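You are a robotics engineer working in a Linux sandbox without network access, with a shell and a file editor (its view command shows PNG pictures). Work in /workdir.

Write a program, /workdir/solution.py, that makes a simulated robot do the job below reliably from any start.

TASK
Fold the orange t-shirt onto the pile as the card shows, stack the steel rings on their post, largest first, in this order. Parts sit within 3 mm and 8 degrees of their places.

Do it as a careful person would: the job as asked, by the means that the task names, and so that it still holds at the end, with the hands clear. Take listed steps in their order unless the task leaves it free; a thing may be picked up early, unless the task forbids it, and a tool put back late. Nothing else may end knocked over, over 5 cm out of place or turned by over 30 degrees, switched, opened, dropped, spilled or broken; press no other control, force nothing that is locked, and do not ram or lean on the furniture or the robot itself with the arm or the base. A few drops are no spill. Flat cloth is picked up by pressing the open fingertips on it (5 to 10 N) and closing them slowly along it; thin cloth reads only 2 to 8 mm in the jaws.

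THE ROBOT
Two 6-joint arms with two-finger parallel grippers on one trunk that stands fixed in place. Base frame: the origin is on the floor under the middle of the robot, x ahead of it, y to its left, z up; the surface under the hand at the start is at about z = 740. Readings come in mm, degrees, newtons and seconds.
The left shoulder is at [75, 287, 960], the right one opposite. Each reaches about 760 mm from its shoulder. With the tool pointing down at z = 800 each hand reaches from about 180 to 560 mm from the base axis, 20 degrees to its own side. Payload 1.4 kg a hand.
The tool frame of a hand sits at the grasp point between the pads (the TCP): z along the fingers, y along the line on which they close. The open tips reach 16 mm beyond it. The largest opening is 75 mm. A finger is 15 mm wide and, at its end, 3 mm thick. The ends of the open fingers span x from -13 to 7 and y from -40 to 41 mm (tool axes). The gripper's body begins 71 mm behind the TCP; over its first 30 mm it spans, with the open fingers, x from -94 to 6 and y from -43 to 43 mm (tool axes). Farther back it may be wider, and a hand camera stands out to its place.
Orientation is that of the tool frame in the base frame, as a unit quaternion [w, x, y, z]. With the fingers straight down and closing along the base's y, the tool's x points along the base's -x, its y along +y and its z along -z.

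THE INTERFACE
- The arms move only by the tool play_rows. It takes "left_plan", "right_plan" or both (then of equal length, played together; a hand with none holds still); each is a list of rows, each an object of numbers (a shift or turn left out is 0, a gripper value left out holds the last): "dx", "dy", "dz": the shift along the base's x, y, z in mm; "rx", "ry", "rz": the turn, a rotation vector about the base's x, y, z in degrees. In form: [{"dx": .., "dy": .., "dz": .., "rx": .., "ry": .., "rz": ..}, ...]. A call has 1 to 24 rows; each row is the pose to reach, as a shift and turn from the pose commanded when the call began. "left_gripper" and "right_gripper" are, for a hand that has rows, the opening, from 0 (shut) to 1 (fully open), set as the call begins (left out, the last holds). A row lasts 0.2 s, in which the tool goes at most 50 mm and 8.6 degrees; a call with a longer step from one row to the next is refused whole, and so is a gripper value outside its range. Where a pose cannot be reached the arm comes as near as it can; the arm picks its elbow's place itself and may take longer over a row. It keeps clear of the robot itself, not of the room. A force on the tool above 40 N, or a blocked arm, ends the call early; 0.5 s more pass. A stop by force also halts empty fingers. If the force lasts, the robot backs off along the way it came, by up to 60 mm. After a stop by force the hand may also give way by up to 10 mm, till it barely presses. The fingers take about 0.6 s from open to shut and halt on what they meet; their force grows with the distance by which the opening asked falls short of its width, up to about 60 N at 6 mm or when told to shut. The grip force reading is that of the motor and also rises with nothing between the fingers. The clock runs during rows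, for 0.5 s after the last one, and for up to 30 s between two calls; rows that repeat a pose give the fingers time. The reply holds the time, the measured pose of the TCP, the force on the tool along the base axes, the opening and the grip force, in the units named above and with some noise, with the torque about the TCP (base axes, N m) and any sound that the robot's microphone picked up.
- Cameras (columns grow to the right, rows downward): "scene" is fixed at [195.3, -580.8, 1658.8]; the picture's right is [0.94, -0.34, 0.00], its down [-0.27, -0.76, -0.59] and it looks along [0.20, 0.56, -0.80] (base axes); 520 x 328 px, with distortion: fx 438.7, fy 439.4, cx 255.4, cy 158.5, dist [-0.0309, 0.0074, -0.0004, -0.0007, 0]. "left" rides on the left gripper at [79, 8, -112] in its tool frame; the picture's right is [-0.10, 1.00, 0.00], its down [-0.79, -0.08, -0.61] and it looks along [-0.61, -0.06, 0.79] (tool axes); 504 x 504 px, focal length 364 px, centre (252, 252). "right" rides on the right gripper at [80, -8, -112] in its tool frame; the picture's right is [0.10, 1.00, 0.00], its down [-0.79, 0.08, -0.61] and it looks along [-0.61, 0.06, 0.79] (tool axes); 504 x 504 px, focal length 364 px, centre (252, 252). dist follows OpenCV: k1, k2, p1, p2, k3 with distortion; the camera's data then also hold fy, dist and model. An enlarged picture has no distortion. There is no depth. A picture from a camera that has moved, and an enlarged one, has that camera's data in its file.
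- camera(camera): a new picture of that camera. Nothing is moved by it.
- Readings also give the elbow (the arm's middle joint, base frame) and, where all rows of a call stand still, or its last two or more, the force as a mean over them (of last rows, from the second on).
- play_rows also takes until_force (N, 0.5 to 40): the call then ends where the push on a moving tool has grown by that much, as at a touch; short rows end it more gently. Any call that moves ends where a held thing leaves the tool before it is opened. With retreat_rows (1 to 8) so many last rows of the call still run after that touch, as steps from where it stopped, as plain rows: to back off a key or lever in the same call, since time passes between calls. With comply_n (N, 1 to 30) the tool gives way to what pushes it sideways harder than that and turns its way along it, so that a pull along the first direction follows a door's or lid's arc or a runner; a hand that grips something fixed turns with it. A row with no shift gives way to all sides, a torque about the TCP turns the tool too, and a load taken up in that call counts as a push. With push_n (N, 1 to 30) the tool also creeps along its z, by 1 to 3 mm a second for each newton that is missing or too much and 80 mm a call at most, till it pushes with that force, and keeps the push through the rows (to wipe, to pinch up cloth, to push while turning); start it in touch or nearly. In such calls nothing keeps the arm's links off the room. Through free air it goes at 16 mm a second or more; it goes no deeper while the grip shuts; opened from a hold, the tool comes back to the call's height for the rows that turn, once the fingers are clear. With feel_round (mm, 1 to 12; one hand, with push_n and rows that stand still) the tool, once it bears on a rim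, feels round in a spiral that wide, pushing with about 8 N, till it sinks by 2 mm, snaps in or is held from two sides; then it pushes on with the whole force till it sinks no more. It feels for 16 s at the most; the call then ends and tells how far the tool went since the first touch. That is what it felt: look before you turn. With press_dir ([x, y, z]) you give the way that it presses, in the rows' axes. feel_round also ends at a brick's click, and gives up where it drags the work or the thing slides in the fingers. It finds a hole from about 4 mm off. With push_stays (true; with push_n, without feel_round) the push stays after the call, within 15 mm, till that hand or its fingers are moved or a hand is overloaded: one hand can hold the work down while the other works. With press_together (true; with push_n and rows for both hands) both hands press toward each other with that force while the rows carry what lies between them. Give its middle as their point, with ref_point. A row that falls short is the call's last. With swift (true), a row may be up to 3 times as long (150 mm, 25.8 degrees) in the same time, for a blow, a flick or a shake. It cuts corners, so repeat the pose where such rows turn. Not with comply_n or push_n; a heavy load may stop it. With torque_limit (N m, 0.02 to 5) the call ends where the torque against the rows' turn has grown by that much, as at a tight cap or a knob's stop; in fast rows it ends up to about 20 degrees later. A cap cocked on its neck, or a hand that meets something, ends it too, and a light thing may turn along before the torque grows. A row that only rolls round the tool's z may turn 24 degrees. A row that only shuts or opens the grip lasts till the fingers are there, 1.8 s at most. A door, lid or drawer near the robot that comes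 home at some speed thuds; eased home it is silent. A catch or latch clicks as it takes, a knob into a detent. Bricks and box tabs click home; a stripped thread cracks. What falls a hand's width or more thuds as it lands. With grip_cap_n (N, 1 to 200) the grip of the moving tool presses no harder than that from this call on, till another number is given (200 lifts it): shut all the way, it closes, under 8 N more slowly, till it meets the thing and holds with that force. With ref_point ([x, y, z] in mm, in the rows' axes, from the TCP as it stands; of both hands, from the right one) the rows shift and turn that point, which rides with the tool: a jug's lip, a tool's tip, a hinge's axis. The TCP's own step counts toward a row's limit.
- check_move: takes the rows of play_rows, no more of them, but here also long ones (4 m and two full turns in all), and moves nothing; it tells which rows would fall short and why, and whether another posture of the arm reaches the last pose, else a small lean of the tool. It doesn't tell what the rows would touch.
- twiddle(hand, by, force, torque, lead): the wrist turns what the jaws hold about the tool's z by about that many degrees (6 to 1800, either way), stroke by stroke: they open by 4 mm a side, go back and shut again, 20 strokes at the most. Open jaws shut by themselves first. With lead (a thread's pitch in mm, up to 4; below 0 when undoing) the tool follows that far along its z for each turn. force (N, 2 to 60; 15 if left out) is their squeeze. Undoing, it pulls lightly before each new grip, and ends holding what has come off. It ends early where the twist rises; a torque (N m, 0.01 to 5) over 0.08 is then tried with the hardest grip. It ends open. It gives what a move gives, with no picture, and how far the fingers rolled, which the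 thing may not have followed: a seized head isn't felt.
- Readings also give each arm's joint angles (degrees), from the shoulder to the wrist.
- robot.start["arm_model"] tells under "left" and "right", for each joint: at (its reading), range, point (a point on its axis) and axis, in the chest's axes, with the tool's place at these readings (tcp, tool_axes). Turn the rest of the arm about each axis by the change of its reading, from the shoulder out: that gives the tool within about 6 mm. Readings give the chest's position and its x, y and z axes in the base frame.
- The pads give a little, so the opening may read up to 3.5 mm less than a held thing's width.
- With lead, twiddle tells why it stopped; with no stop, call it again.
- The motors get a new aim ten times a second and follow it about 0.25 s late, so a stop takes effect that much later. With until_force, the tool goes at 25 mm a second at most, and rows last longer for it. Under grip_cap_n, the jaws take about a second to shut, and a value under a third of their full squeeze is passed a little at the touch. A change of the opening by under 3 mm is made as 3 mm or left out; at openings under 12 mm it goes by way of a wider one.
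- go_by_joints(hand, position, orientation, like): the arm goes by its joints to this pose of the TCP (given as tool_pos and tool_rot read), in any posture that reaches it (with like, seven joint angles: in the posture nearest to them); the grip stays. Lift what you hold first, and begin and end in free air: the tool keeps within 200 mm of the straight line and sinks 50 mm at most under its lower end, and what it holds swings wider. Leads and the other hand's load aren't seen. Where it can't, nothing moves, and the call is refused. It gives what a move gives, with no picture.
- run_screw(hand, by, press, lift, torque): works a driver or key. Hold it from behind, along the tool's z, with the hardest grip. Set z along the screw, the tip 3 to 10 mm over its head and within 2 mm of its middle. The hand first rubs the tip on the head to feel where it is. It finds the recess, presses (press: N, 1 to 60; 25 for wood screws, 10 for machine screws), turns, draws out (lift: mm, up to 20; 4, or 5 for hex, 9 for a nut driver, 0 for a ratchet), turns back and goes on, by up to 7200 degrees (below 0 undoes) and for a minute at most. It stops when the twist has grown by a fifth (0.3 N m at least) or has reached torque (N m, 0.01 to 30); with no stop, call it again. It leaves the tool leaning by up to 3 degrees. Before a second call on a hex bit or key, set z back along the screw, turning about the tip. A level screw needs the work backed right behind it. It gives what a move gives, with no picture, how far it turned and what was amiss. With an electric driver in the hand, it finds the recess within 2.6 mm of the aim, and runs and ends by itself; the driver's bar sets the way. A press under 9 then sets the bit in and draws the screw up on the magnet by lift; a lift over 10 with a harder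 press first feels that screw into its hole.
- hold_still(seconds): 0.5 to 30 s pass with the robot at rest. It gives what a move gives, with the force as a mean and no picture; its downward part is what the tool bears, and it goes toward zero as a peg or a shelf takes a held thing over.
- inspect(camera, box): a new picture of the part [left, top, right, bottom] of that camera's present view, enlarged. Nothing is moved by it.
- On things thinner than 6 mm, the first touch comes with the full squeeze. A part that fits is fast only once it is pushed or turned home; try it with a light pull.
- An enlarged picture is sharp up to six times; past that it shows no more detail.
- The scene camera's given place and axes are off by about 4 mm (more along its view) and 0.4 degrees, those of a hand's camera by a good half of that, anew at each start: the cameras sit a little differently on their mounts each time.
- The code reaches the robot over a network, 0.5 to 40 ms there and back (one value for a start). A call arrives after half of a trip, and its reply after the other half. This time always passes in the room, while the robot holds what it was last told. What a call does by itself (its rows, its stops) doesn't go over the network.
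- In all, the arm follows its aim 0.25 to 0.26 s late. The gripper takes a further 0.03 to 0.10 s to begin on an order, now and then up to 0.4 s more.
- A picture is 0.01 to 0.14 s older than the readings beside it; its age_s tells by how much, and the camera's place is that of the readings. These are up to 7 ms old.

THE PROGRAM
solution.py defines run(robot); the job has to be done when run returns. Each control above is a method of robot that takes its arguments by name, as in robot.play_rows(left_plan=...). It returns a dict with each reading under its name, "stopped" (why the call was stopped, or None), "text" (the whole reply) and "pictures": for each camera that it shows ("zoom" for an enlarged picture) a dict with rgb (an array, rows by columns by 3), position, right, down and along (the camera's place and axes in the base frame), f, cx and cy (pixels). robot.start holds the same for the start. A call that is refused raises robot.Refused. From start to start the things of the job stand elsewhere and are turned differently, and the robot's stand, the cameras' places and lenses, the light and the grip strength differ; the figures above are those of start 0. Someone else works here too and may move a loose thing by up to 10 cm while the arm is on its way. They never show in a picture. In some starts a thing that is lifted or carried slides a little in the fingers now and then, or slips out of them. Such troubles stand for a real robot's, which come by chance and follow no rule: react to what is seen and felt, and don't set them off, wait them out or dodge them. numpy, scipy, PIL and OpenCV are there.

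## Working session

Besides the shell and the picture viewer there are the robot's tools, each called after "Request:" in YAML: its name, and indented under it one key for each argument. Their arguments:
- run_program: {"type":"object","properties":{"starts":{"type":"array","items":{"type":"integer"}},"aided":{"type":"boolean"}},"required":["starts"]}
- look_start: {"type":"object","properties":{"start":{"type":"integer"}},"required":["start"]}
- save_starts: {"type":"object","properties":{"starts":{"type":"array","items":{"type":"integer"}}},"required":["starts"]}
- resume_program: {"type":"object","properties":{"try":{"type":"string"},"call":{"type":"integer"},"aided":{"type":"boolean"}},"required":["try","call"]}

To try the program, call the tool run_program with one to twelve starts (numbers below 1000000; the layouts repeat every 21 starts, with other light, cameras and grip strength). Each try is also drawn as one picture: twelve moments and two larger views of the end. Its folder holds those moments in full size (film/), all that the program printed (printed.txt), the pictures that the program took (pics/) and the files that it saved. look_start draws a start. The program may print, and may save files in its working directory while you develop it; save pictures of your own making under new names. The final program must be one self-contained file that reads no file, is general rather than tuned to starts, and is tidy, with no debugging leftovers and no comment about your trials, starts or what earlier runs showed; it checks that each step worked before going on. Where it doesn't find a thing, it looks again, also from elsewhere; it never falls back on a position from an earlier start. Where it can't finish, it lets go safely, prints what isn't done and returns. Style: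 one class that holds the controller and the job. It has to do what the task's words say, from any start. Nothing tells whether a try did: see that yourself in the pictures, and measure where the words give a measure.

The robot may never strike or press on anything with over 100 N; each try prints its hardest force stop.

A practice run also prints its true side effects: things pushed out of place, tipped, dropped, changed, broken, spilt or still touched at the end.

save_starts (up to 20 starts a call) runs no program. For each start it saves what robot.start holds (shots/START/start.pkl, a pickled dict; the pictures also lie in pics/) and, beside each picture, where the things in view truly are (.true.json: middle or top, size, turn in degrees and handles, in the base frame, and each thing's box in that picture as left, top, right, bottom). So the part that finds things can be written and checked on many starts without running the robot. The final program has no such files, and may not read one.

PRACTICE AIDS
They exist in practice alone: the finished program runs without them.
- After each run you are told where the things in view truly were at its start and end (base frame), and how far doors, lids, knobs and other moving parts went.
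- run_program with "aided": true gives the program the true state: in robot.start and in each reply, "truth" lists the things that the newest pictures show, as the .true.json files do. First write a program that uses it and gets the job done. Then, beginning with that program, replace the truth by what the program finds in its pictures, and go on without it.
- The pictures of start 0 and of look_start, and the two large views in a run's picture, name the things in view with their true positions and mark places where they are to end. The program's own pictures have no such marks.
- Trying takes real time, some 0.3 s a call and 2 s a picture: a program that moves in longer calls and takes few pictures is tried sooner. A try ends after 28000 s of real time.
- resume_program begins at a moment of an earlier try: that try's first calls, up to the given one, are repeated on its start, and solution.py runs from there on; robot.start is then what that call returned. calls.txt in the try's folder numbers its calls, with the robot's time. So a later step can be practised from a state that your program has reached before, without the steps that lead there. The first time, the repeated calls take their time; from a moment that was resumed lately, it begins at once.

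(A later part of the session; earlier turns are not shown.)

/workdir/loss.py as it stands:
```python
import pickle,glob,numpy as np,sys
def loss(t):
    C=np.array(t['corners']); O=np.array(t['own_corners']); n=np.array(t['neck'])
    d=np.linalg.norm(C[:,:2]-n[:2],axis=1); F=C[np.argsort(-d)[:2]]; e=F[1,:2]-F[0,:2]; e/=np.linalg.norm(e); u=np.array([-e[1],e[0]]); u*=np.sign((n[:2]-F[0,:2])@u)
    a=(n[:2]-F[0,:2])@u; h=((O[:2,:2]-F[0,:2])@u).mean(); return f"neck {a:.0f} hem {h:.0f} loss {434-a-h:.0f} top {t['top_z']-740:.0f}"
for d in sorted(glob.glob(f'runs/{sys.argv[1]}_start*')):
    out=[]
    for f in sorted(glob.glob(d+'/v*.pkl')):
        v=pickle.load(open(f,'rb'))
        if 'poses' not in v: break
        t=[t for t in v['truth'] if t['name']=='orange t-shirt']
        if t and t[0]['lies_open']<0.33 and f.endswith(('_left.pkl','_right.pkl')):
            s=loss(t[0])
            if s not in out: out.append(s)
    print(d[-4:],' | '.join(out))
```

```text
truly, at the end (base frame, mm): orange t-shirt middle [262.0, -118.0, 794.0], its own corners (two of the hem, then the upper outer ends) [[344.0, -38.0, 792.0], [378.0, -137.0, 791.0], [264.0, -56.0, 792.0], [287.0, -158.0, 797.0]], the middle of its top edge [333.0, -109.0, 788.0], 25% lying open; large ballast ring middle [480.0, -180.0, 746.0], turned -90.0 degrees; medium ballast ring middle [602.0, -74.0, 746.0], turned 22.0 degrees; small ballast ring middle [553.0, -213.0, 746.0], turned 129.0 degrees; tiny ballast ring middle [671.0, -269.0, 746.0], turned 53.0 degrees; folded orange t-shirt middle [285.0, -98.0, 771.0], turned -88.0 degrees; folded orange t-shirt middle [295.0, -94.0, 750.0], turned -91.0 degrees; probe box middle [230.0, -360.0, 755.0], turned -87.0 degrees; gauge block box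 middle [320.0, -360.0, 754.0], turned -94.0 degrees; load cell box middle [410.0, -360.0, 760.0], turned -85.0 degrees; brown carton left bottom flap middle [250.0, -560.0, 748.0], turned to 0.0 degrees (shut 90.0, open 0.0); brown carton left wall middle [335.0, -560.0, 748.0], turned to 2.0 degrees (shut 90.0, open 0.0); address label middle [560.0, -380.0, 815.0], turned -90.0 degrees; brown carton front bottom flap middle [246.0, -595.0, 742.0], turned to 0.0 degrees (shut 90.0, open 0.0); brown carton left top flap middle [420.0, -560.0, 748.0], turned to 0.0 degrees (shut 90.0, open 0.0); brown carton middle [335.0, -595.0, 742.0], turned -90.0 degrees
truly, parts that move: brown carton left top flap turns from 90 (shut) to 0 (open) degrees: 0 at the start, 0 to 0 on the way, 0 at the end; brown carton back bottom flap turns from 90 (shut) to 0 (open) degrees: 0 at the start, 0 to 0 on the way, 0 at the end; brown carton back wall turns from 90 (shut) to 0 (open) degrees: 178 at the start, 178 to 178 on the way, 178 at the end; brown carton back top flap turns from 90 (shut) to 0 (open) degrees: 0 at the start, 0 to 0 on the way, 0 at the end; brown carton left wall turns from 90 (shut) to 0 (open) degrees: 2 at the start, 2 to 2 on the way, 2 at the end; brown carton left bottom flap turns from 90 (shut) to 0 (open) degrees: 0 at the start, 0 to 0 on the way, 0 at the end; brown carton front top flap turns from 90 (shut) to 0 (open) degrees: 0 at the start, 0 to 0 on the way, 0 at the end; brown carton front bottom flap turns from 90 (shut) to 0 (open) degrees: 0 at the start, 0 to 0 on the way, 0 at the end

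start 3431: the program ran to its end; ended at 293 s after 205 calls; force stops 0; side effects: none; picture: runs/041_start3431/film.png
truly, at the start (base frame, mm): orange t-shirt middle [410.0, 299.0, 742.0], its own corners (two of the hem, then the upper outer ends) [[194.0, 113.0, 742.0], [165.0, 444.0, 742.0], [502.0, 560.0, 743.0], [546.0, 57.0, 743.0]], the middle of its top edge [612.0, 316.0, 742.0], 100% lying open; large ballast ring middle [578.0, -137.0, 746.0], turned 79.0 degrees; medium ballast ring middle [623.0, 83.0, 746.0], turned -89.0 degrees; small ballast ring middle [494.0, -263.0, 746.0], turned -98.0 degrees; tiny ballast ring middle [567.0, -254.0, 746.0], turned -172.0 degrees; probe box middle [230.0, -360.0, 755.0], turned -87.0 degrees; brown carton left bottom flap middle [250.0, -560.0, 748.0], turned to 0.0 degrees (shut 90.0, open 0.0); gauge block box middle [320.0, -360.0, 754.0], turned -94.0 degrees; brown carton left wall middle [335.0, -560.0, 748.0], turned to 2.0 degrees (shut 90.0, open 0.0); brown carton front bottom flap middle [246.0, -595.0, 742.0], turned to 0.0 degrees (shut 90.0, open 0.0); brown carton middle [335.0, -595.0, 742.0], turned -90.0 degrees; load cell box middle [410.0, -360.0, 760.0], turned -85.0 degrees; brown carton left top flap middle [420.0, -560.0, 748.0], turned to 0.0 degrees (shut 90.0, open 0.0); brown carton front top flap middle [424.0, -595.0, 742.0], turned to 0.0 degrees (shut 90.0, open 0.0); address label middle [560.0, -380.0, 815.0], turned -90.0 degrees; brown carton back bottom flap middle [246.0, -745.0, 751.0], turned to 0.0 degrees (shut 90.0, open 0.0)
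truly, at the end (base frame, mm): orange t-shirt middle [279.0, -158.0, 796.0], its own corners (two of the hem, then the upper outer ends) [[395.0, -99.0, 796.0], [393.0, -219.0, 792.0], [274.0, -93.0, 794.0], [298.0, -219.0, 805.0]], the middle of its top edge [367.0, -138.0, 803.0], 24% lying open; large ballast ring middle [578.0, -137.0, 746.0], turned 79.0 degrees; medium ballast ring middle [623.0, 83.0, 746.0], turned -89.0 degrees; small ballast ring middle [494.0, -263.0, 746.0], turned -98.0 degrees; tiny ballast ring middle [567.0, -254.0, 746.0], turned -172.0 degrees; probe box middle [230.0, -360.0, 755.0], turned -87.0 degrees; gauge block box middle [320.0, -360.0, 754.0], turned -94.0 degrees; folded orange t-shirt middle [296.0, -151.0, 771.0], turned -90.0 degrees; folded orange t-shirt middle [307.0, -148.0, 750.0], turned -93.0 degrees; load cell box middle [410.0, -360.0, 760.0], turned -85.0 degrees; brown carton left bottom flap middle [250.0, -560.0, 748.0], turned to 0.0 degrees (shut 90.0, open 0.0); brown carton left wall middle [335.0, -560.0, 748.0], turned to 2.0 degrees (shut 90.0, open 0.0); address label middle [560.0, -380.0, 815.0], turned -90.0 degrees; brown carton front bottom flap middle [246.0, -595.0, 742.0], turned to 0.0 degrees (shut 90.0, open 0.0); brown carton left top flap middle [420.0, -560.0, 748.0], turned to 0.0 degrees (shut 90.0, open 0.0); brown carton middle [335.0, -595.0, 742.0], turned -90.0 degrees
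truly, parts that move: brown carton left bottom flap turns from 90 (shut) to 0 (open) degrees: 0 at the start, 0 to 0 on the way, 0 at the end; brown carton left wall turns from 90 (shut) to 0 (open) degrees: 2 at the start, 2 to 2 on the way, 2 at the end; brown carton front bottom flap turns from 90 (shut) to 0 (open) degrees: 0 at the start, 0 to 0 on the way, 0 at the end; brown carton left top flap turns from 90 (shut) to 0 (open) degrees: 0 at the start, 0 to 0 on the way, 0 at the end; brown carton front top flap turns from 90 (shut) to 0 (open) degrees: 0 at the start, 0 to 0 on the way, 0 at the end; brown carton back bottom flap turns from 90 (shut) to 0 (open) degrees: 0 at the start, 0 to 0 on the way, 0 at the end; brown carton back wall turns from 90 (shut) to 0 (open) degrees: 178 at the start, 178 to 178 on the way, 178 at the end

start 3455: the program ran to its end; ended at 297 s after 204 calls; force stops 0; side effects: none; picture: runs/041_start3455/film.png
truly, at the start (base frame, mm): orange t-shirt middle [424.0, 227.0, 742.0], its own corners (two of the hem, then the upper outer ends) [[204.0, 46.0, 742.0], [182.0, 378.0, 742.0], [522.0, 487.0, 743.0], [555.0, -17.0, 743.0]], the middle of its top edge [626.0, 241.0, 742.0], 100% lying open; large ballast ring middle [491.0, -247.0, 746.0], turned -111.0 degrees; medium ballast ring middle [591.0, -194.0, 746.0], turned -174.0 degrees; small ballast ring middle [594.0, -306.0, 746.0], turned -123.0 degrees; tiny ballast ring middle [520.0, -316.0, 746.0], turned -101.0 degrees; probe box middle [230.0, -460.0, 755.0], turned -87.0 degrees; gauge block box middle [320.0, -460.0, 754.0], turned -94.0 degrees; brown carton left bottom flap middle [250.0, -660.0, 748.0], turned to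 0.0 degrees (shut 90.0, open 0.0); load cell box middle [410.0, -460.0, 760.0], turned -85.0 degrees; brown carton left wall middle [335.0, -660.0, 748.0], turned to 2.0 degrees (shut 90.0, open 0.0); brown carton front bottom flap middle [246.0, -695.0, 742.0], turned to 0.0 degrees (shut 90.0, open 0.0); brown carton middle [335.0, -695.0, 742.0], turned -90.0 degrees; brown carton left top flap middle [420.0, -660.0, 748.0], turned to 0.0 degrees (shut 90.0, open 0.0); folded orange t-shirt middle [293.0, -240.0, 771.0], turned -88.0 degrees; brown carton front top flap middle [424.0, -695.0, 742.0], turned to 0.0 degrees (shut 90.0, open 0.0); folded orange t-shirt middle [303.0, -235.0, 750.0], turned -91.0 degrees
truly, at the end (base frame, mm): orange t-shirt middle [280.0, -244.0, 795.0], its own corners (two of the hem, then the upper outer ends) [[369.0, -191.0, 791.0], [366.0, -284.0, 787.0], [287.0, -185.0, 791.0], [314.0, -265.0, 803.0]], the middle of its top edge [383.0, -230.0, 785.0], 25% lying open; large ballast ring middle [491.0, -247.0, 746.0], turned -111.0 degrees; medium ballast ring middle [591.0, -194.0, 746.0], turned -174.0 degrees; small ballast ring middle [594.0, -306.0, 746.0], turned -123.0 degrees; tiny ballast ring middle [520.0, -316.0, 746.0], turned -101.0 degrees; folded orange t-shirt middle [292.0, -240.0, 771.0], turned -88.0 degrees; folded orange t-shirt middle [303.0, -235.0, 750.0], turned -91.0 degrees; probe box middle [230.0, -460.0, 755.0], turned -87.0 degrees; gauge block box middle [320.0, -460.0, 754.0], turned -94.0 degrees; load cell box middle [410.0, -460.0, 760.0], turned -85.0 degrees; address label middle [560.0, -480.0, 815.0], turned -90.0 degrees; brown carton left bottom flap middle [250.0, -660.0, 748.0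], turned to 0.0 degrees (shut 90.0, open 0.0); label feeder middle [586.0, -480.0, 777.0], turned -90.0 degrees; brown carton left wall middle [335.0, -660.0, 748.0], turned to 2.0 degrees (shut 90.0, open 0.0); brown carton left top flap middle [420.0, -660.0, 748.0], turned to 0.0 degrees (shut 90.0, open 0.0)
truly, parts that move: brown carton left bottom flap turns from 90 (shut) to 0 (open) degrees: 0 at the start, 0 to 0 on the way, 0 at the end; brown carton left wall turns from 90 (shut) to 0 (open) degrees: 2 at the start, 2 to 2 on the way, 2 at the end; brown carton front bottom flap turns from 90 (shut) to 0 (open) degrees: 0 at the start, 0 to 0 on the way, 0 at the end; brown carton left top flap turns from 90 (shut) to 0 (open) degrees: 0 at the start, 0 to 0 on the way, 0 at the end; brown carton front top flap turns from 90 (shut) to 0 (open) degrees: 0 at the start, 0 to 0 on the way, 0 at the end; brown carton back bottom flap turns from 90 (shut) to 0 (open) degrees: 0 at the start, 0 to 0 on the way, 0 at the end; brown carton back wall turns from 90 (shut) to 0 (open) degrees: 178 at the start, 178 to 178 on the way, 178 at the end

start 3481: the program ran to its end; ended at 290 s after 209 calls; force stops 0; side effects: none; picture: runs/041_start3481/film.png
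truly, at the start (base frame, mm): orange t-shirt middle [435.0, 259.0, 742.0], its own corners (two of the hem, then the upper outer ends) [[214.0, 78.0, 742.0], [193.0, 410.0, 742.0], [534.0, 518.0, 743.0], [566.0, 14.0, 743.0]], the middle of its top edge [637.0, 271.0, 742.0], 100% lying open; large ballast ring middle [538.0, -285.0, 746.0], turned -8.0 degrees; medium ballast ring middle [595.0, -79.0, 746.0], turned -169.0 degrees; small ballast ring middle [619.0, -290.0, 746.0], turned -112.0 degrees; tiny ballast ring middle [569.0, -181.0, 746.0], turned 118.0 degrees; probe box middle [230.0, -410.0, 755.0], turned -87.0 degrees; gauge block box middle [320.0, -410.0, 754.0], turned -94.0 degrees; brown carton left bottom flap middle [250.0, -610.0, 748.0], turned to 0.0 degrees (shut 90.0, open 0.0); brown carton left wall middle [335.0, -610.0, 748.0], turned to 2.0 degrees (shut 90.0, open 0.0); brown carton front bottom flap middle [246.0, -645.0, 742.0], turned to 0.0 degrees (shut 90.0, open 0.0); load cell box middle [410.0, -410.0, 760.0], turned -85.0 degrees; brown carton middle [335.0, -645.0, 742.0], turned -90.0 degrees; brown carton left top flap middle [420.0, -610.0, 748.0], turned to 0.0 degrees (shut 90.0, open 0.0); brown carton front top flap middle [424.0, -645.0, 742.0], turned to 0.0 degrees (shut 90.0, open 0.0); folded orange t-shirt middle [297.0, -204.0, 771.0], turned -89.0 degrees; address label middle [560.0, -430.0, 815.0], turned -90.0 degrees
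truly, at the end (base frame, mm): orange t-shirt middle [282.0, -192.0, 793.0], its own corners (two of the hem, then the upper outer ends) [[370.0, -139.0, 791.0], [374.0, -256.0, 788.0], [316.0, -126.0, 791.0], [304.0, -239.0, 801.0]], the middle of its top edge [388.0, -186.0, 785.0], 26% lying open; large ballast ring middle [538.0, -285.0, 746.0], turned -8.0 degrees; medium ballast ring middle [595.0, -79.0, 746.0], turned -169.0 degrees; small ballast ring middle [619.0, -290.0, 746.0], turned -112.0 degrees; tiny ballast ring middle [569.0, -181.0, 746.0], turned 118.0 degrees; folded orange t-shirt middle [296.0, -203.0, 771.0], turned -89.0 degrees; folded orange t-shirt middle [307.0, -200.0, 750.0], turned -92.0 degrees; probe box middle [230.0, -410.0, 755.0], turned -87.0 degrees; gauge block box middle [320.0, -410.0, 754.0], turned -94.0 degrees; load cell box middle [410.0, -410.0, 760.0], turned -85.0 degrees; address label middle [560.0, -430.0, 815.0], turned -90.0 degrees; brown carton left bottom flap middle [250.0, -610.0, 748.0], turned to 0.0 degrees (shut 90.0, open 0.0); brown carton left wall middle [335.0, -610.0, 748.0], turned to 2.0 degrees (shut 90.0, open 0.0); brown carton left top flap middle [420.0, -610.0, 748.0], turned to 0.0 degrees (shut 90.0, open 0.0); brown carton front bottom flap middle [246.0, -645.0, 742.0], turned to 0.0 degrees (shut 90.0, open 0.0); label feeder middle [586.0, -430.0, 777.0], turned -90.0 degrees
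truly, parts that move: brown carton left bottom flap turns from 90 (shut) to 0 (open) degrees: 0 at the start, 0 to 0 on the way, 0 at the end; brown carton left wall turns from 90 (shut) to 0 (open) degrees: 2 at the start, 2 to 2 on the way, 2 at the end; brown carton front bottom flap turns from 90 (shut) to 0 (open) degrees: 0 at the start, 0 to 0 on the way, 0 at the end; brown carton left top flap turns from 90 (shut) to 0 (open) degrees: 0 at the start, 0 to 0 on the way, 0 at the end; brown carton front top flap turns from 90 (shut) to 0 (open) degrees: 0 at the start, 0 to 0 on the way, 0 at the end; brown carton back bottom flap turns from 90 (shut) to 0 (open) degrees: 0 at the start, 0 to 0 on the way, 0 at the end; brown carton back wall turns from 90 (shut) to 0 (open) degrees: 178 at the start, 178 to 178 on the way, 178 at the end

start 3505: the program ran to its end; ended at 289 s after 202 calls; force stops 0; side effects: none; picture: runs/041_start3505/film.png
truly, at the start (base frame, mm): orange t-shirt middle [415.0, 208.0, 742.0], its own corners (two of the hem, then the upper outer ends) [[191.0, 32.0, 742.0], [177.0, 365.0, 742.0], [519.0, 465.0, 743.0], [540.0, -39.0, 743.0]], the middle of its top edge [618.0, 217.0, 742.0], 100% lying open; large ballast ring middle [540.0, -295.0, 746.0], turned -19.0 degrees; medium ballast ring middle [658.0, -5.0, 746.0], turned -61.0 degrees; small ballast ring middle [620.0, -196.0, 746.0], turned 16.0 degrees; tiny ballast ring middle [490.0, -411.0, 746.0], turned -135.0 degrees; probe box middle [230.0, -460.0, 755.0], turned -87.0 degrees; gauge block box middle [320.0, -460.0, 754.0], turned -94.0 degrees; brown carton left bottom flap middle [250.0, -660.0, 748.0], turned to 0.0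 degrees (shut 90.0, open 0.0); load cell box middle [410.0, -460.0, 760.0], turned -85.0 degrees; brown carton left wall middle [335.0, -660.0, 748.0], turned to 2.0 degrees (shut 90.0, open 0.0); brown carton front bottom flap middle [246.0, -695.0, 742.0], turned to 0.0 degrees (shut 90.0, open 0.0); brown carton middle [335.0, -695.0, 742.0], turned -90.0 degrees; folded orange t-shirt middle [305.0, -254.0, 771.0], turned -84.0 degrees; brown carton left top flap middle [420.0, -660.0, 748.0], turned to 0.0 degrees (shut 90.0, open 0.0); folded orange t-shirt middle [317.0, -246.0, 750.0], turned -86.0 degrees; brown carton front top flap middle [424.0, -695.0, 742.0], turned to 0.0 degrees (shut 90.0, open 0.0)
truly, at the end (base frame, mm): orange t-shirt middle [286.0, -269.0, 797.0], its own corners (two of the hem, then the upper outer ends) [[369.0, -194.0, 797.0], [384.0, -306.0, 787.0], [292.0, -209.0, 795.0], [323.0, -313.0, 795.0]], the middle of its top edge [378.0, -232.0, 796.0], 23% lying open; large ballast ring middle [540.0, -295.0, 746.0], turned -19.0 degrees; medium ballast ring middle [658.0, -5.0, 746.0], turned -61.0 degrees; small ballast ring middle [620.0, -196.0, 746.0], turned 16.0 degrees; tiny ballast ring middle [490.0, -411.0, 746.0], turned -135.0 degrees; folded orange t-shirt middle [305.0, -255.0, 771.0], turned -84.0 degrees; folded orange t-shirt middle [317.0, -246.0, 750.0], turned -86.0 degrees; probe box middle [230.0, -460.0, 755.0], turned -87.0 degrees; gauge block box middle [320.0, -460.0, 754.0], turned -94.0 degrees; load cell box middle [410.0, -460.0, 760.0], turned -85.0 degrees; address label middle [560.0, -480.0, 815.0], turned -90.0 degrees; brown carton left bottom flap middle [250.0, -660.0, 748.0], turned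 to 0.0 degrees (shut 90.0, open 0.0); brown carton left wall middle [335.0, -660.0, 748.0], turned to 2.0 degrees (shut 90.0, open 0.0); label feeder middle [586.0, -480.0, 777.0], turned -90.0 degrees; brown carton left top flap middle [420.0, -660.0, 748.0], turned to 0.0 degrees (shut 90.0, open 0.0); folding card middle [739.0, -205.0, 834.0], turned -90.0 degrees
truly, parts that move: brown carton left bottom flap turns from 90 (shut) to 0 (open) degrees: 0 at the start, 0 to 0 on the way, 0 at the end; brown carton left wall turns from 90 (shut) to 0 (open) degrees: 2 at the start, 2 to 2 on the way, 2 at the end; brown carton front bottom flap turns from 90 (shut) to 0 (open) degrees: 0 at the start, 0 to 0 on the way, 0 at the end; brown carton left top flap turns from 90 (shut) to 0 (open) degrees: 0 at the start, 0 to 0 on the way, 0 at the end; brown carton front top flap turns from 90 (shut) to 0 (open) degrees: 0 at the start, 0 to 0 on the way, 0 at the end

start 3508: the program ran to its end; ended at 286 s after 204 calls; force stops 0; side effects: none; picture: runs/041_start3508/film.png
truly, at the start (base frame, mm): orange t-shirt middle [411.0, 298.0, 742.0], its own corners (two of the hem, then the upper outer ends) [[196.0, 110.0, 742.0], [165.0, 442.0, 742.0], [502.0, 560.0, 743.0], [549.0, 57.0, 743.0]], the middle of its top edge [613.0, 317.0, 742.0], 100% lying open; large ballast ring middle [480.0, -180.0, 746.0], turned -90.0 degrees; medium ballast ring middle [606.0, -108.0, 746.0], turned -51.0 degrees; small ballast ring middle [597.0, -242.0, 746.0], turned 15.0 degrees; tiny ballast ring middle [479.0, 4.0, 746.0], turned 140.0 degrees; probe box middle [230.0, -360.0, 755.0], turned -87.0 degrees; brown carton left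 bottom flap middle [250.0, -560.0, 748.0], turned to 0.0 degrees (shut 90.0, open 0.0); gauge block box middle [320.0, -360.0, 754.0], turned -94.0 degrees; brown carton left wall middle [335.0, -560.0, 748.0], turned to 2.0 degrees (shut 90.0, open 0.0); brown carton front bottom flap middle [246.0, -595.0, 742.0], turned to 0.0 degrees (shut 90.0, open 0.0); brown carton middle [335.0, -595.0, 742.0], turned -90.0 degrees; load cell box middle [410.0, -360.0, 760.0], turned -85.0 degrees; brown carton left top flap middle [420.0, -560.0, 748.0], turned to 0.0 degrees (shut 90.0, open 0.0); brown carton front top flap middle [424.0, -595.0, 742.0], turned to 0.0 degrees (shut 90.0, open 0.0); folded orange t-shirt middle [292.0, -92.0, 771.0], turned -91.0 degrees; folded orange t-shirt middle [302.0, -90.0, 750.0], turned -94.0 degrees
truly, at the end (base frame, mm): orange t-shirt middle [286.0, -99.0, 795.0], its own corners (two of the hem, then the upper outer ends) [[402.0, -59.0, 799.0], [405.0, -142.0, 804.0], [280.0, -29.0, 796.0], [316.0, -143.0, 803.0]], the middle of its top edge [374.0, -65.0, 803.0], 25% lying open; large ballast ring middle [480.0, -180.0, 746.0], turned -90.0 degrees; medium ballast ring middle [606.0, -108.0, 746.0], turned -51.0 degrees; small ballast ring middle [597.0, -242.0, 746.0], turned 15.0 degrees; tiny ballast ring middle [479.0, 4.0, 746.0], turned 140.0 degrees; probe box middle [230.0, -360.0, 755.0], turned -87.0 degrees; gauge block box middle [320.0, -360.0, 754.0], turned -94.0 degrees; folded orange t-shirt middle [292.0, -92.0, 771.0], turned -91.0 degrees; folded orange t-shirt middle [302.0, -90.0, 750.0], turned -94.0 degrees; load cell box middle [410.0, -360.0, 760.0], turned -85.0 degrees; brown carton left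 bottom flap middle [250.0, -560.0, 748.0], turned to 0.0 degrees (shut 90.0, open 0.0); brown carton left wall middle [335.0, -560.0, 748.0], turned to 2.0 degrees (shut 90.0, open 0.0); address label middle [560.0, -380.0, 815.0], turned -90.0 degrees; brown carton front bottom flap middle [246.0, -595.0, 742.0], turned to 0.0 degrees (shut 90.0, open 0.0); brown carton left top flap middle [420.0, -560.0, 748.0], turned to 0.0 degrees (shut 90.0, open 0.0); brown carton middle [335.0, -595.0, 742.0], turned -90.0 degrees
truly, parts that move: brown carton left bottom flap turns from 90 (shut) to 0 (open) degrees: 0 at the start, 0 to 0 on the way, 0 at the end; brown carton left wall turns from 90 (shut) to 0 (open) degrees: 2 at the start, 2 to 2 on the way, 2 at the end; brown carton front bottom flap turns from 90 (shut) to 0 (open) degrees: 0 at the start, 0 to 0 on the way, 0 at the end; brown carton left top flap turns from 90 (shut) to 0 (open) degrees: 0 at the start, 0 to 0 on the way, 0 at the end; brown carton front top flap turns from 90 (shut) to 0 (open) degrees: 0 at the start, 0 to 0 on the way, 0 at the end; brown carton back bottom flap turns from 90 (shut) to 0 (open) degrees: 0 at the start, 0 to 0 on the way, 0 at the end; brown carton back wall turns from 90 (shut) to 0 (open) degrees: 178 at the start, 178 to 178 on the way, 178 at the end; brown carton back top flap turns from 90 (shut) to 0 (open) degrees: 0 at the start, 0 to 0 on the way, 0 at the end
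```

```bash
cd /workdir; cp -r src src_041; ls runs | tail -14; grep HEM runs/041*/log.txt | cut -c1-200; python3 loss.py 041
```

```text
039_start3252
040_start3252
041_start3294
041_start3300
041_start3331
041_start3346
041_start3362
041_start3385
041_start3407
041_start3431
041_start3455
041_start3481
041_start3505
041_start3508
runs/041_start3294/log.txt:HEM 0 A neck 202 hem 122 loss 110 wide 174 shoulders 253 fold [34.8 36.2]
runs/041_start3294/log.txt:HEM 1 B neck 206 hem 131 loss 97 wide 167 shoulders 250 fold [24.4 31.9]
runs/041_start3294/log.txt:HEM 2 C neck 191 hem 120 loss 122 wide 167 shoulders 248 fold [39.4 41.9]
runs/041_start3294/log.txt:HEM 3 D neck 196 hem 94 loss 144 wide 174 shoulders 247 fold [31.9 39.3]
runs/041_start3300/log.txt:HEM 0 B neck 214 hem 131 loss 89 wide 167 shoulders 262 fold [31.2 32.9]
runs/041_start3300/log.txt:HEM 1 C neck 196 hem 112 loss 126 wide 163 shoulders 262 fold [48.9 53.2]
runs/041_start3300/log.txt:HEM 2 D neck 213 hem 130 loss 90 wide 164 shoulders 262 fold [33.2 33.9]
runs/041_start3300/log.txt:HEM 3 A neck 224 hem 110 loss 100 wide 165 shoulders 261 fold [18.2 23.9]
runs/041_start3331/log.txt:HEM 0 C neck 177 hem 101 loss 157 wide 174 shoulders 255 fold [59.  67.6]
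runs/041_start3331/log.txt:HEM 1 D neck 192 hem 117 loss 125 wide 175 shoulders 254 fold [37.5 54.2]
runs/041_start3331/log.txt:HEM 2 A neck 203 hem 126 loss 105 wide 174 shoulders 253 fold [19.4 45.9]
runs/041_start3331/log.txt:HEM 3 B neck 203 hem 98 loss 133 wide 174 shoulders 253 fold [22.4 43.9]
runs/041_start3346/log.txt:HEM 0 D neck 203 hem 108 loss 123 wide 161 shoulders 268 fold [38.5 58.1]
runs/041_start3346/log.txt:HEM 1 A neck 216 hem 120 loss 98 wide 165 shoulders 267 fold [28.6 42. ]
runs/041_start3346/log.txt:HEM 2 B neck 215 hem 126 loss 93 wide 165 shoulders 263 fold [22.5 39.9]
runs/041_start3346/log.txt:HEM 3 C neck 200 hem 81 loss 153 wide 163 shoulders 261 fold [34.5 53. ]
runs/041_start3362/log.txt:HEM 0 A neck 226 hem 117 loss 91 wide 183 shoulders 279 fold [25.3 49.2]
runs/041_start3362/log.txt:HEM 1 B neck 225 hem 118 loss 91 wide 186 shoulders 278 fold [34.1 41.3]
runs/041_start3362/log.txt:HEM 2 C neck 208 hem 103 loss 123 wide 185 shoulders 276 fold [45.  60.1]
runs/041_start3362/log.txt:HEM 3 D neck 219 hem 84 loss 131 wide 186 shoulders 275 fold [34.  47.2]
runs/041_start3385/log.txt:HEM 0 B neck 213 hem 119 loss 101 wide 171 shoulders 270 fold [38.5 43.5]
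runs/041_start3385/log.txt:HEM 1 C neck 201 hem 106 loss 126 wide 172 shoulders 270 fold [43.5 61.5]
runs/041_start3385/log.txt:HEM 2 D neck 211 hem 118 loss 105 wide 172 shoulders 269 fold [34.5 49.6]
runs/041_start3385/log.txt:HEM 3 A neck 222 hem 98 loss 114 wide 172 shoulders 267 fold [21.5 36.6]
runs/041_start3407/log.txt:HEM 0 C neck 192 hem 111 loss 131 wide 165 shoulders 255 fold [38.1 57.5]
runs/041_start3407/log.txt:HEM 1 D neck 202 hem 123 loss 109 wide 177 shoulders 253 fold [26.1 46.5]
runs/041_start3407/log.txt:HEM 2 A neck 212 hem 134 loss 88 wide 186 shoulders 253 fold [19.  32.5]
runs/041_start3407/log.txt:HEM 3 B neck 208 hem 101 loss 125 wide 187 shoulders 253 fold [22.  37.5]
runs/041_start3431/log.txt:HEM 0 D neck 197 hem 111 loss 126 wide 176 shoulders 261 fold [31.9 63.2]
runs/041_start3431/log.txt:HEM 1 A neck 199 hem 114 loss 121 wide 176 shoulders 259 fold [23.9 61.2]
runs/041_start3431/log.txt:HEM 2 B neck 204 hem 122 loss 107 wide 176 shoulders 257 fold [28.9 44.2]
runs/041_start3431/log.txt:HEM 3 C neck 192 hem 82 loss 160 wide 172 shoulders 257 fold [40.9 57.2]
runs/041_start3455/log.txt:HEM 0 A neck 218 hem 130 loss 86 wide 137 shoulders 265 fold [25.3 38.3]
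runs/041_start3455/log.txt:HEM 1 B neck 207 hem 123 loss 104 wide 174 shoulders 264 fold [21.4 58.3]
runs/041_start3455/log.txt:HEM 2 C neck 201 hem 118 loss 115 wide 169 shoulders 263 fold [31.3 60. ]
runs/041_start3455/log.txt:HEM 3 D neck 206 hem 95 loss 132 wide 174 shoulders 262 fold [21.3 56.2]
runs/041_start3481/log.txt:HEM 0 B neck 222 hem 128 loss 84 wide 153 shoulders 269 fold [30.6 33. ]
runs/041_start3481/log.txt:HEM 1 C neck 197 hem 100 loss 137 wide 178 shoulders 268 fold [42.7 65.7]
runs/041_start3481/log.txt:HEM 2 D neck 207 hem 119 loss 108 wide 178 shoulders 267 fold [32.6 54.6]
runs/041_start3481/log.txt:HEM 3 A neck 228 hem 109 loss 98 wide 166 shoulders 265 fold [20.7 23.4]
runs/041_start3505/log.txt:HEM 0 C neck 199 hem 116 loss 118 wide 139 shoulders 259 fold [42.7 45.2]
runs/041_start3505/log.txt:HEM 1 D neck 214 hem 132 loss 88 wide 142 shoulders 258 fold [26.7 29.2]
runs/041_start3505/log.txt:HEM 2 A neck 225 hem 142 loss 67 wide 141 shoulders 258 fold [17.3 17.7]
runs/041_start3505/log.txt:HEM 3 B neck 220 hem 108 loss 105 wide 153 shoulders 257 fold [17.3 24.1]
runs/041_start3508/log.txt:HEM 0 D neck 189 hem 98 loss 148 wide 171 shoulders 267 fold [57.1 68.6]
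runs/041_start3508/log.txt:HEM 1 A neck 203 hem 113 loss 118 wide 169 shoulders 265 fold [33.4 57.7]
runs/041_start3508/log.txt:HEM 2 B neck 205 hem 116 loss 113 wide 175 shoulders 264 fold [37.1 50.9]
runs/041_start3508/log.txt:HEM 3 C neck 191 hem 73 loss 169 wide 173 shoulders 263 fold [48.3 64.9]
3294 neck 196 hem 189 loss 49 top 41 | neck 198 hem 197 loss 39 top 41 | neck 168 hem 194 loss 73 top 77
3300 neck 224 hem 176 loss 35 top 49 | neck 223 hem 182 loss 29 top 51 | neck 192 hem 178 loss 64 top 76
3331 neck 203 hem 162 loss 69 top 54 | neck 201 hem 169 loss 64 top 48 | neck 184 hem 182 loss 68 top 78
3346 neck 200 hem 176 loss 57 top 44 | neck 199 hem 177 loss 58 top 42 | neck 166 hem 176 loss 92 top 84
3362 neck 218 hem 176 loss 40 top 44 | neck 218 hem 178 loss 38 top 43 | neck 190 hem 173 loss 72 top 75
3385 neck 221 hem 154 loss 59 top 47 | neck 221 hem 157 loss 56 top 45 | neck 195 hem 163 loss 75 top 74
3407 neck 207 hem 181 loss 46 top 51 | neck 206 hem 183 loss 45 top 42 | neck 143 hem 174 loss 117 top 81
3431 neck 192 hem 172 loss 71 top 50 | neck 192 hem 179 loss 63 top 46 | neck 169 hem 193 loss 72 top 77
3455 neck 206 hem 161 loss 67 top 46 | neck 204 hem 164 loss 65 top 43 | neck 184 hem 167 loss 84 top 76
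3481 neck 225 hem 175 loss 34 top 40 | neck 225 hem 177 loss 32 top 39 | neck 191 hem 176 loss 67 top 76
3505 neck 219 hem 176 loss 39 top 49 | neck 220 hem 179 loss 36 top 46 | neck 177 hem 174 loss 83 top 81
3508 neck 190 hem 170 loss 74 top 48 | neck 190 hem 178 loss 66 top 43 | neck 176 hem 196 loss 62 top 78
```

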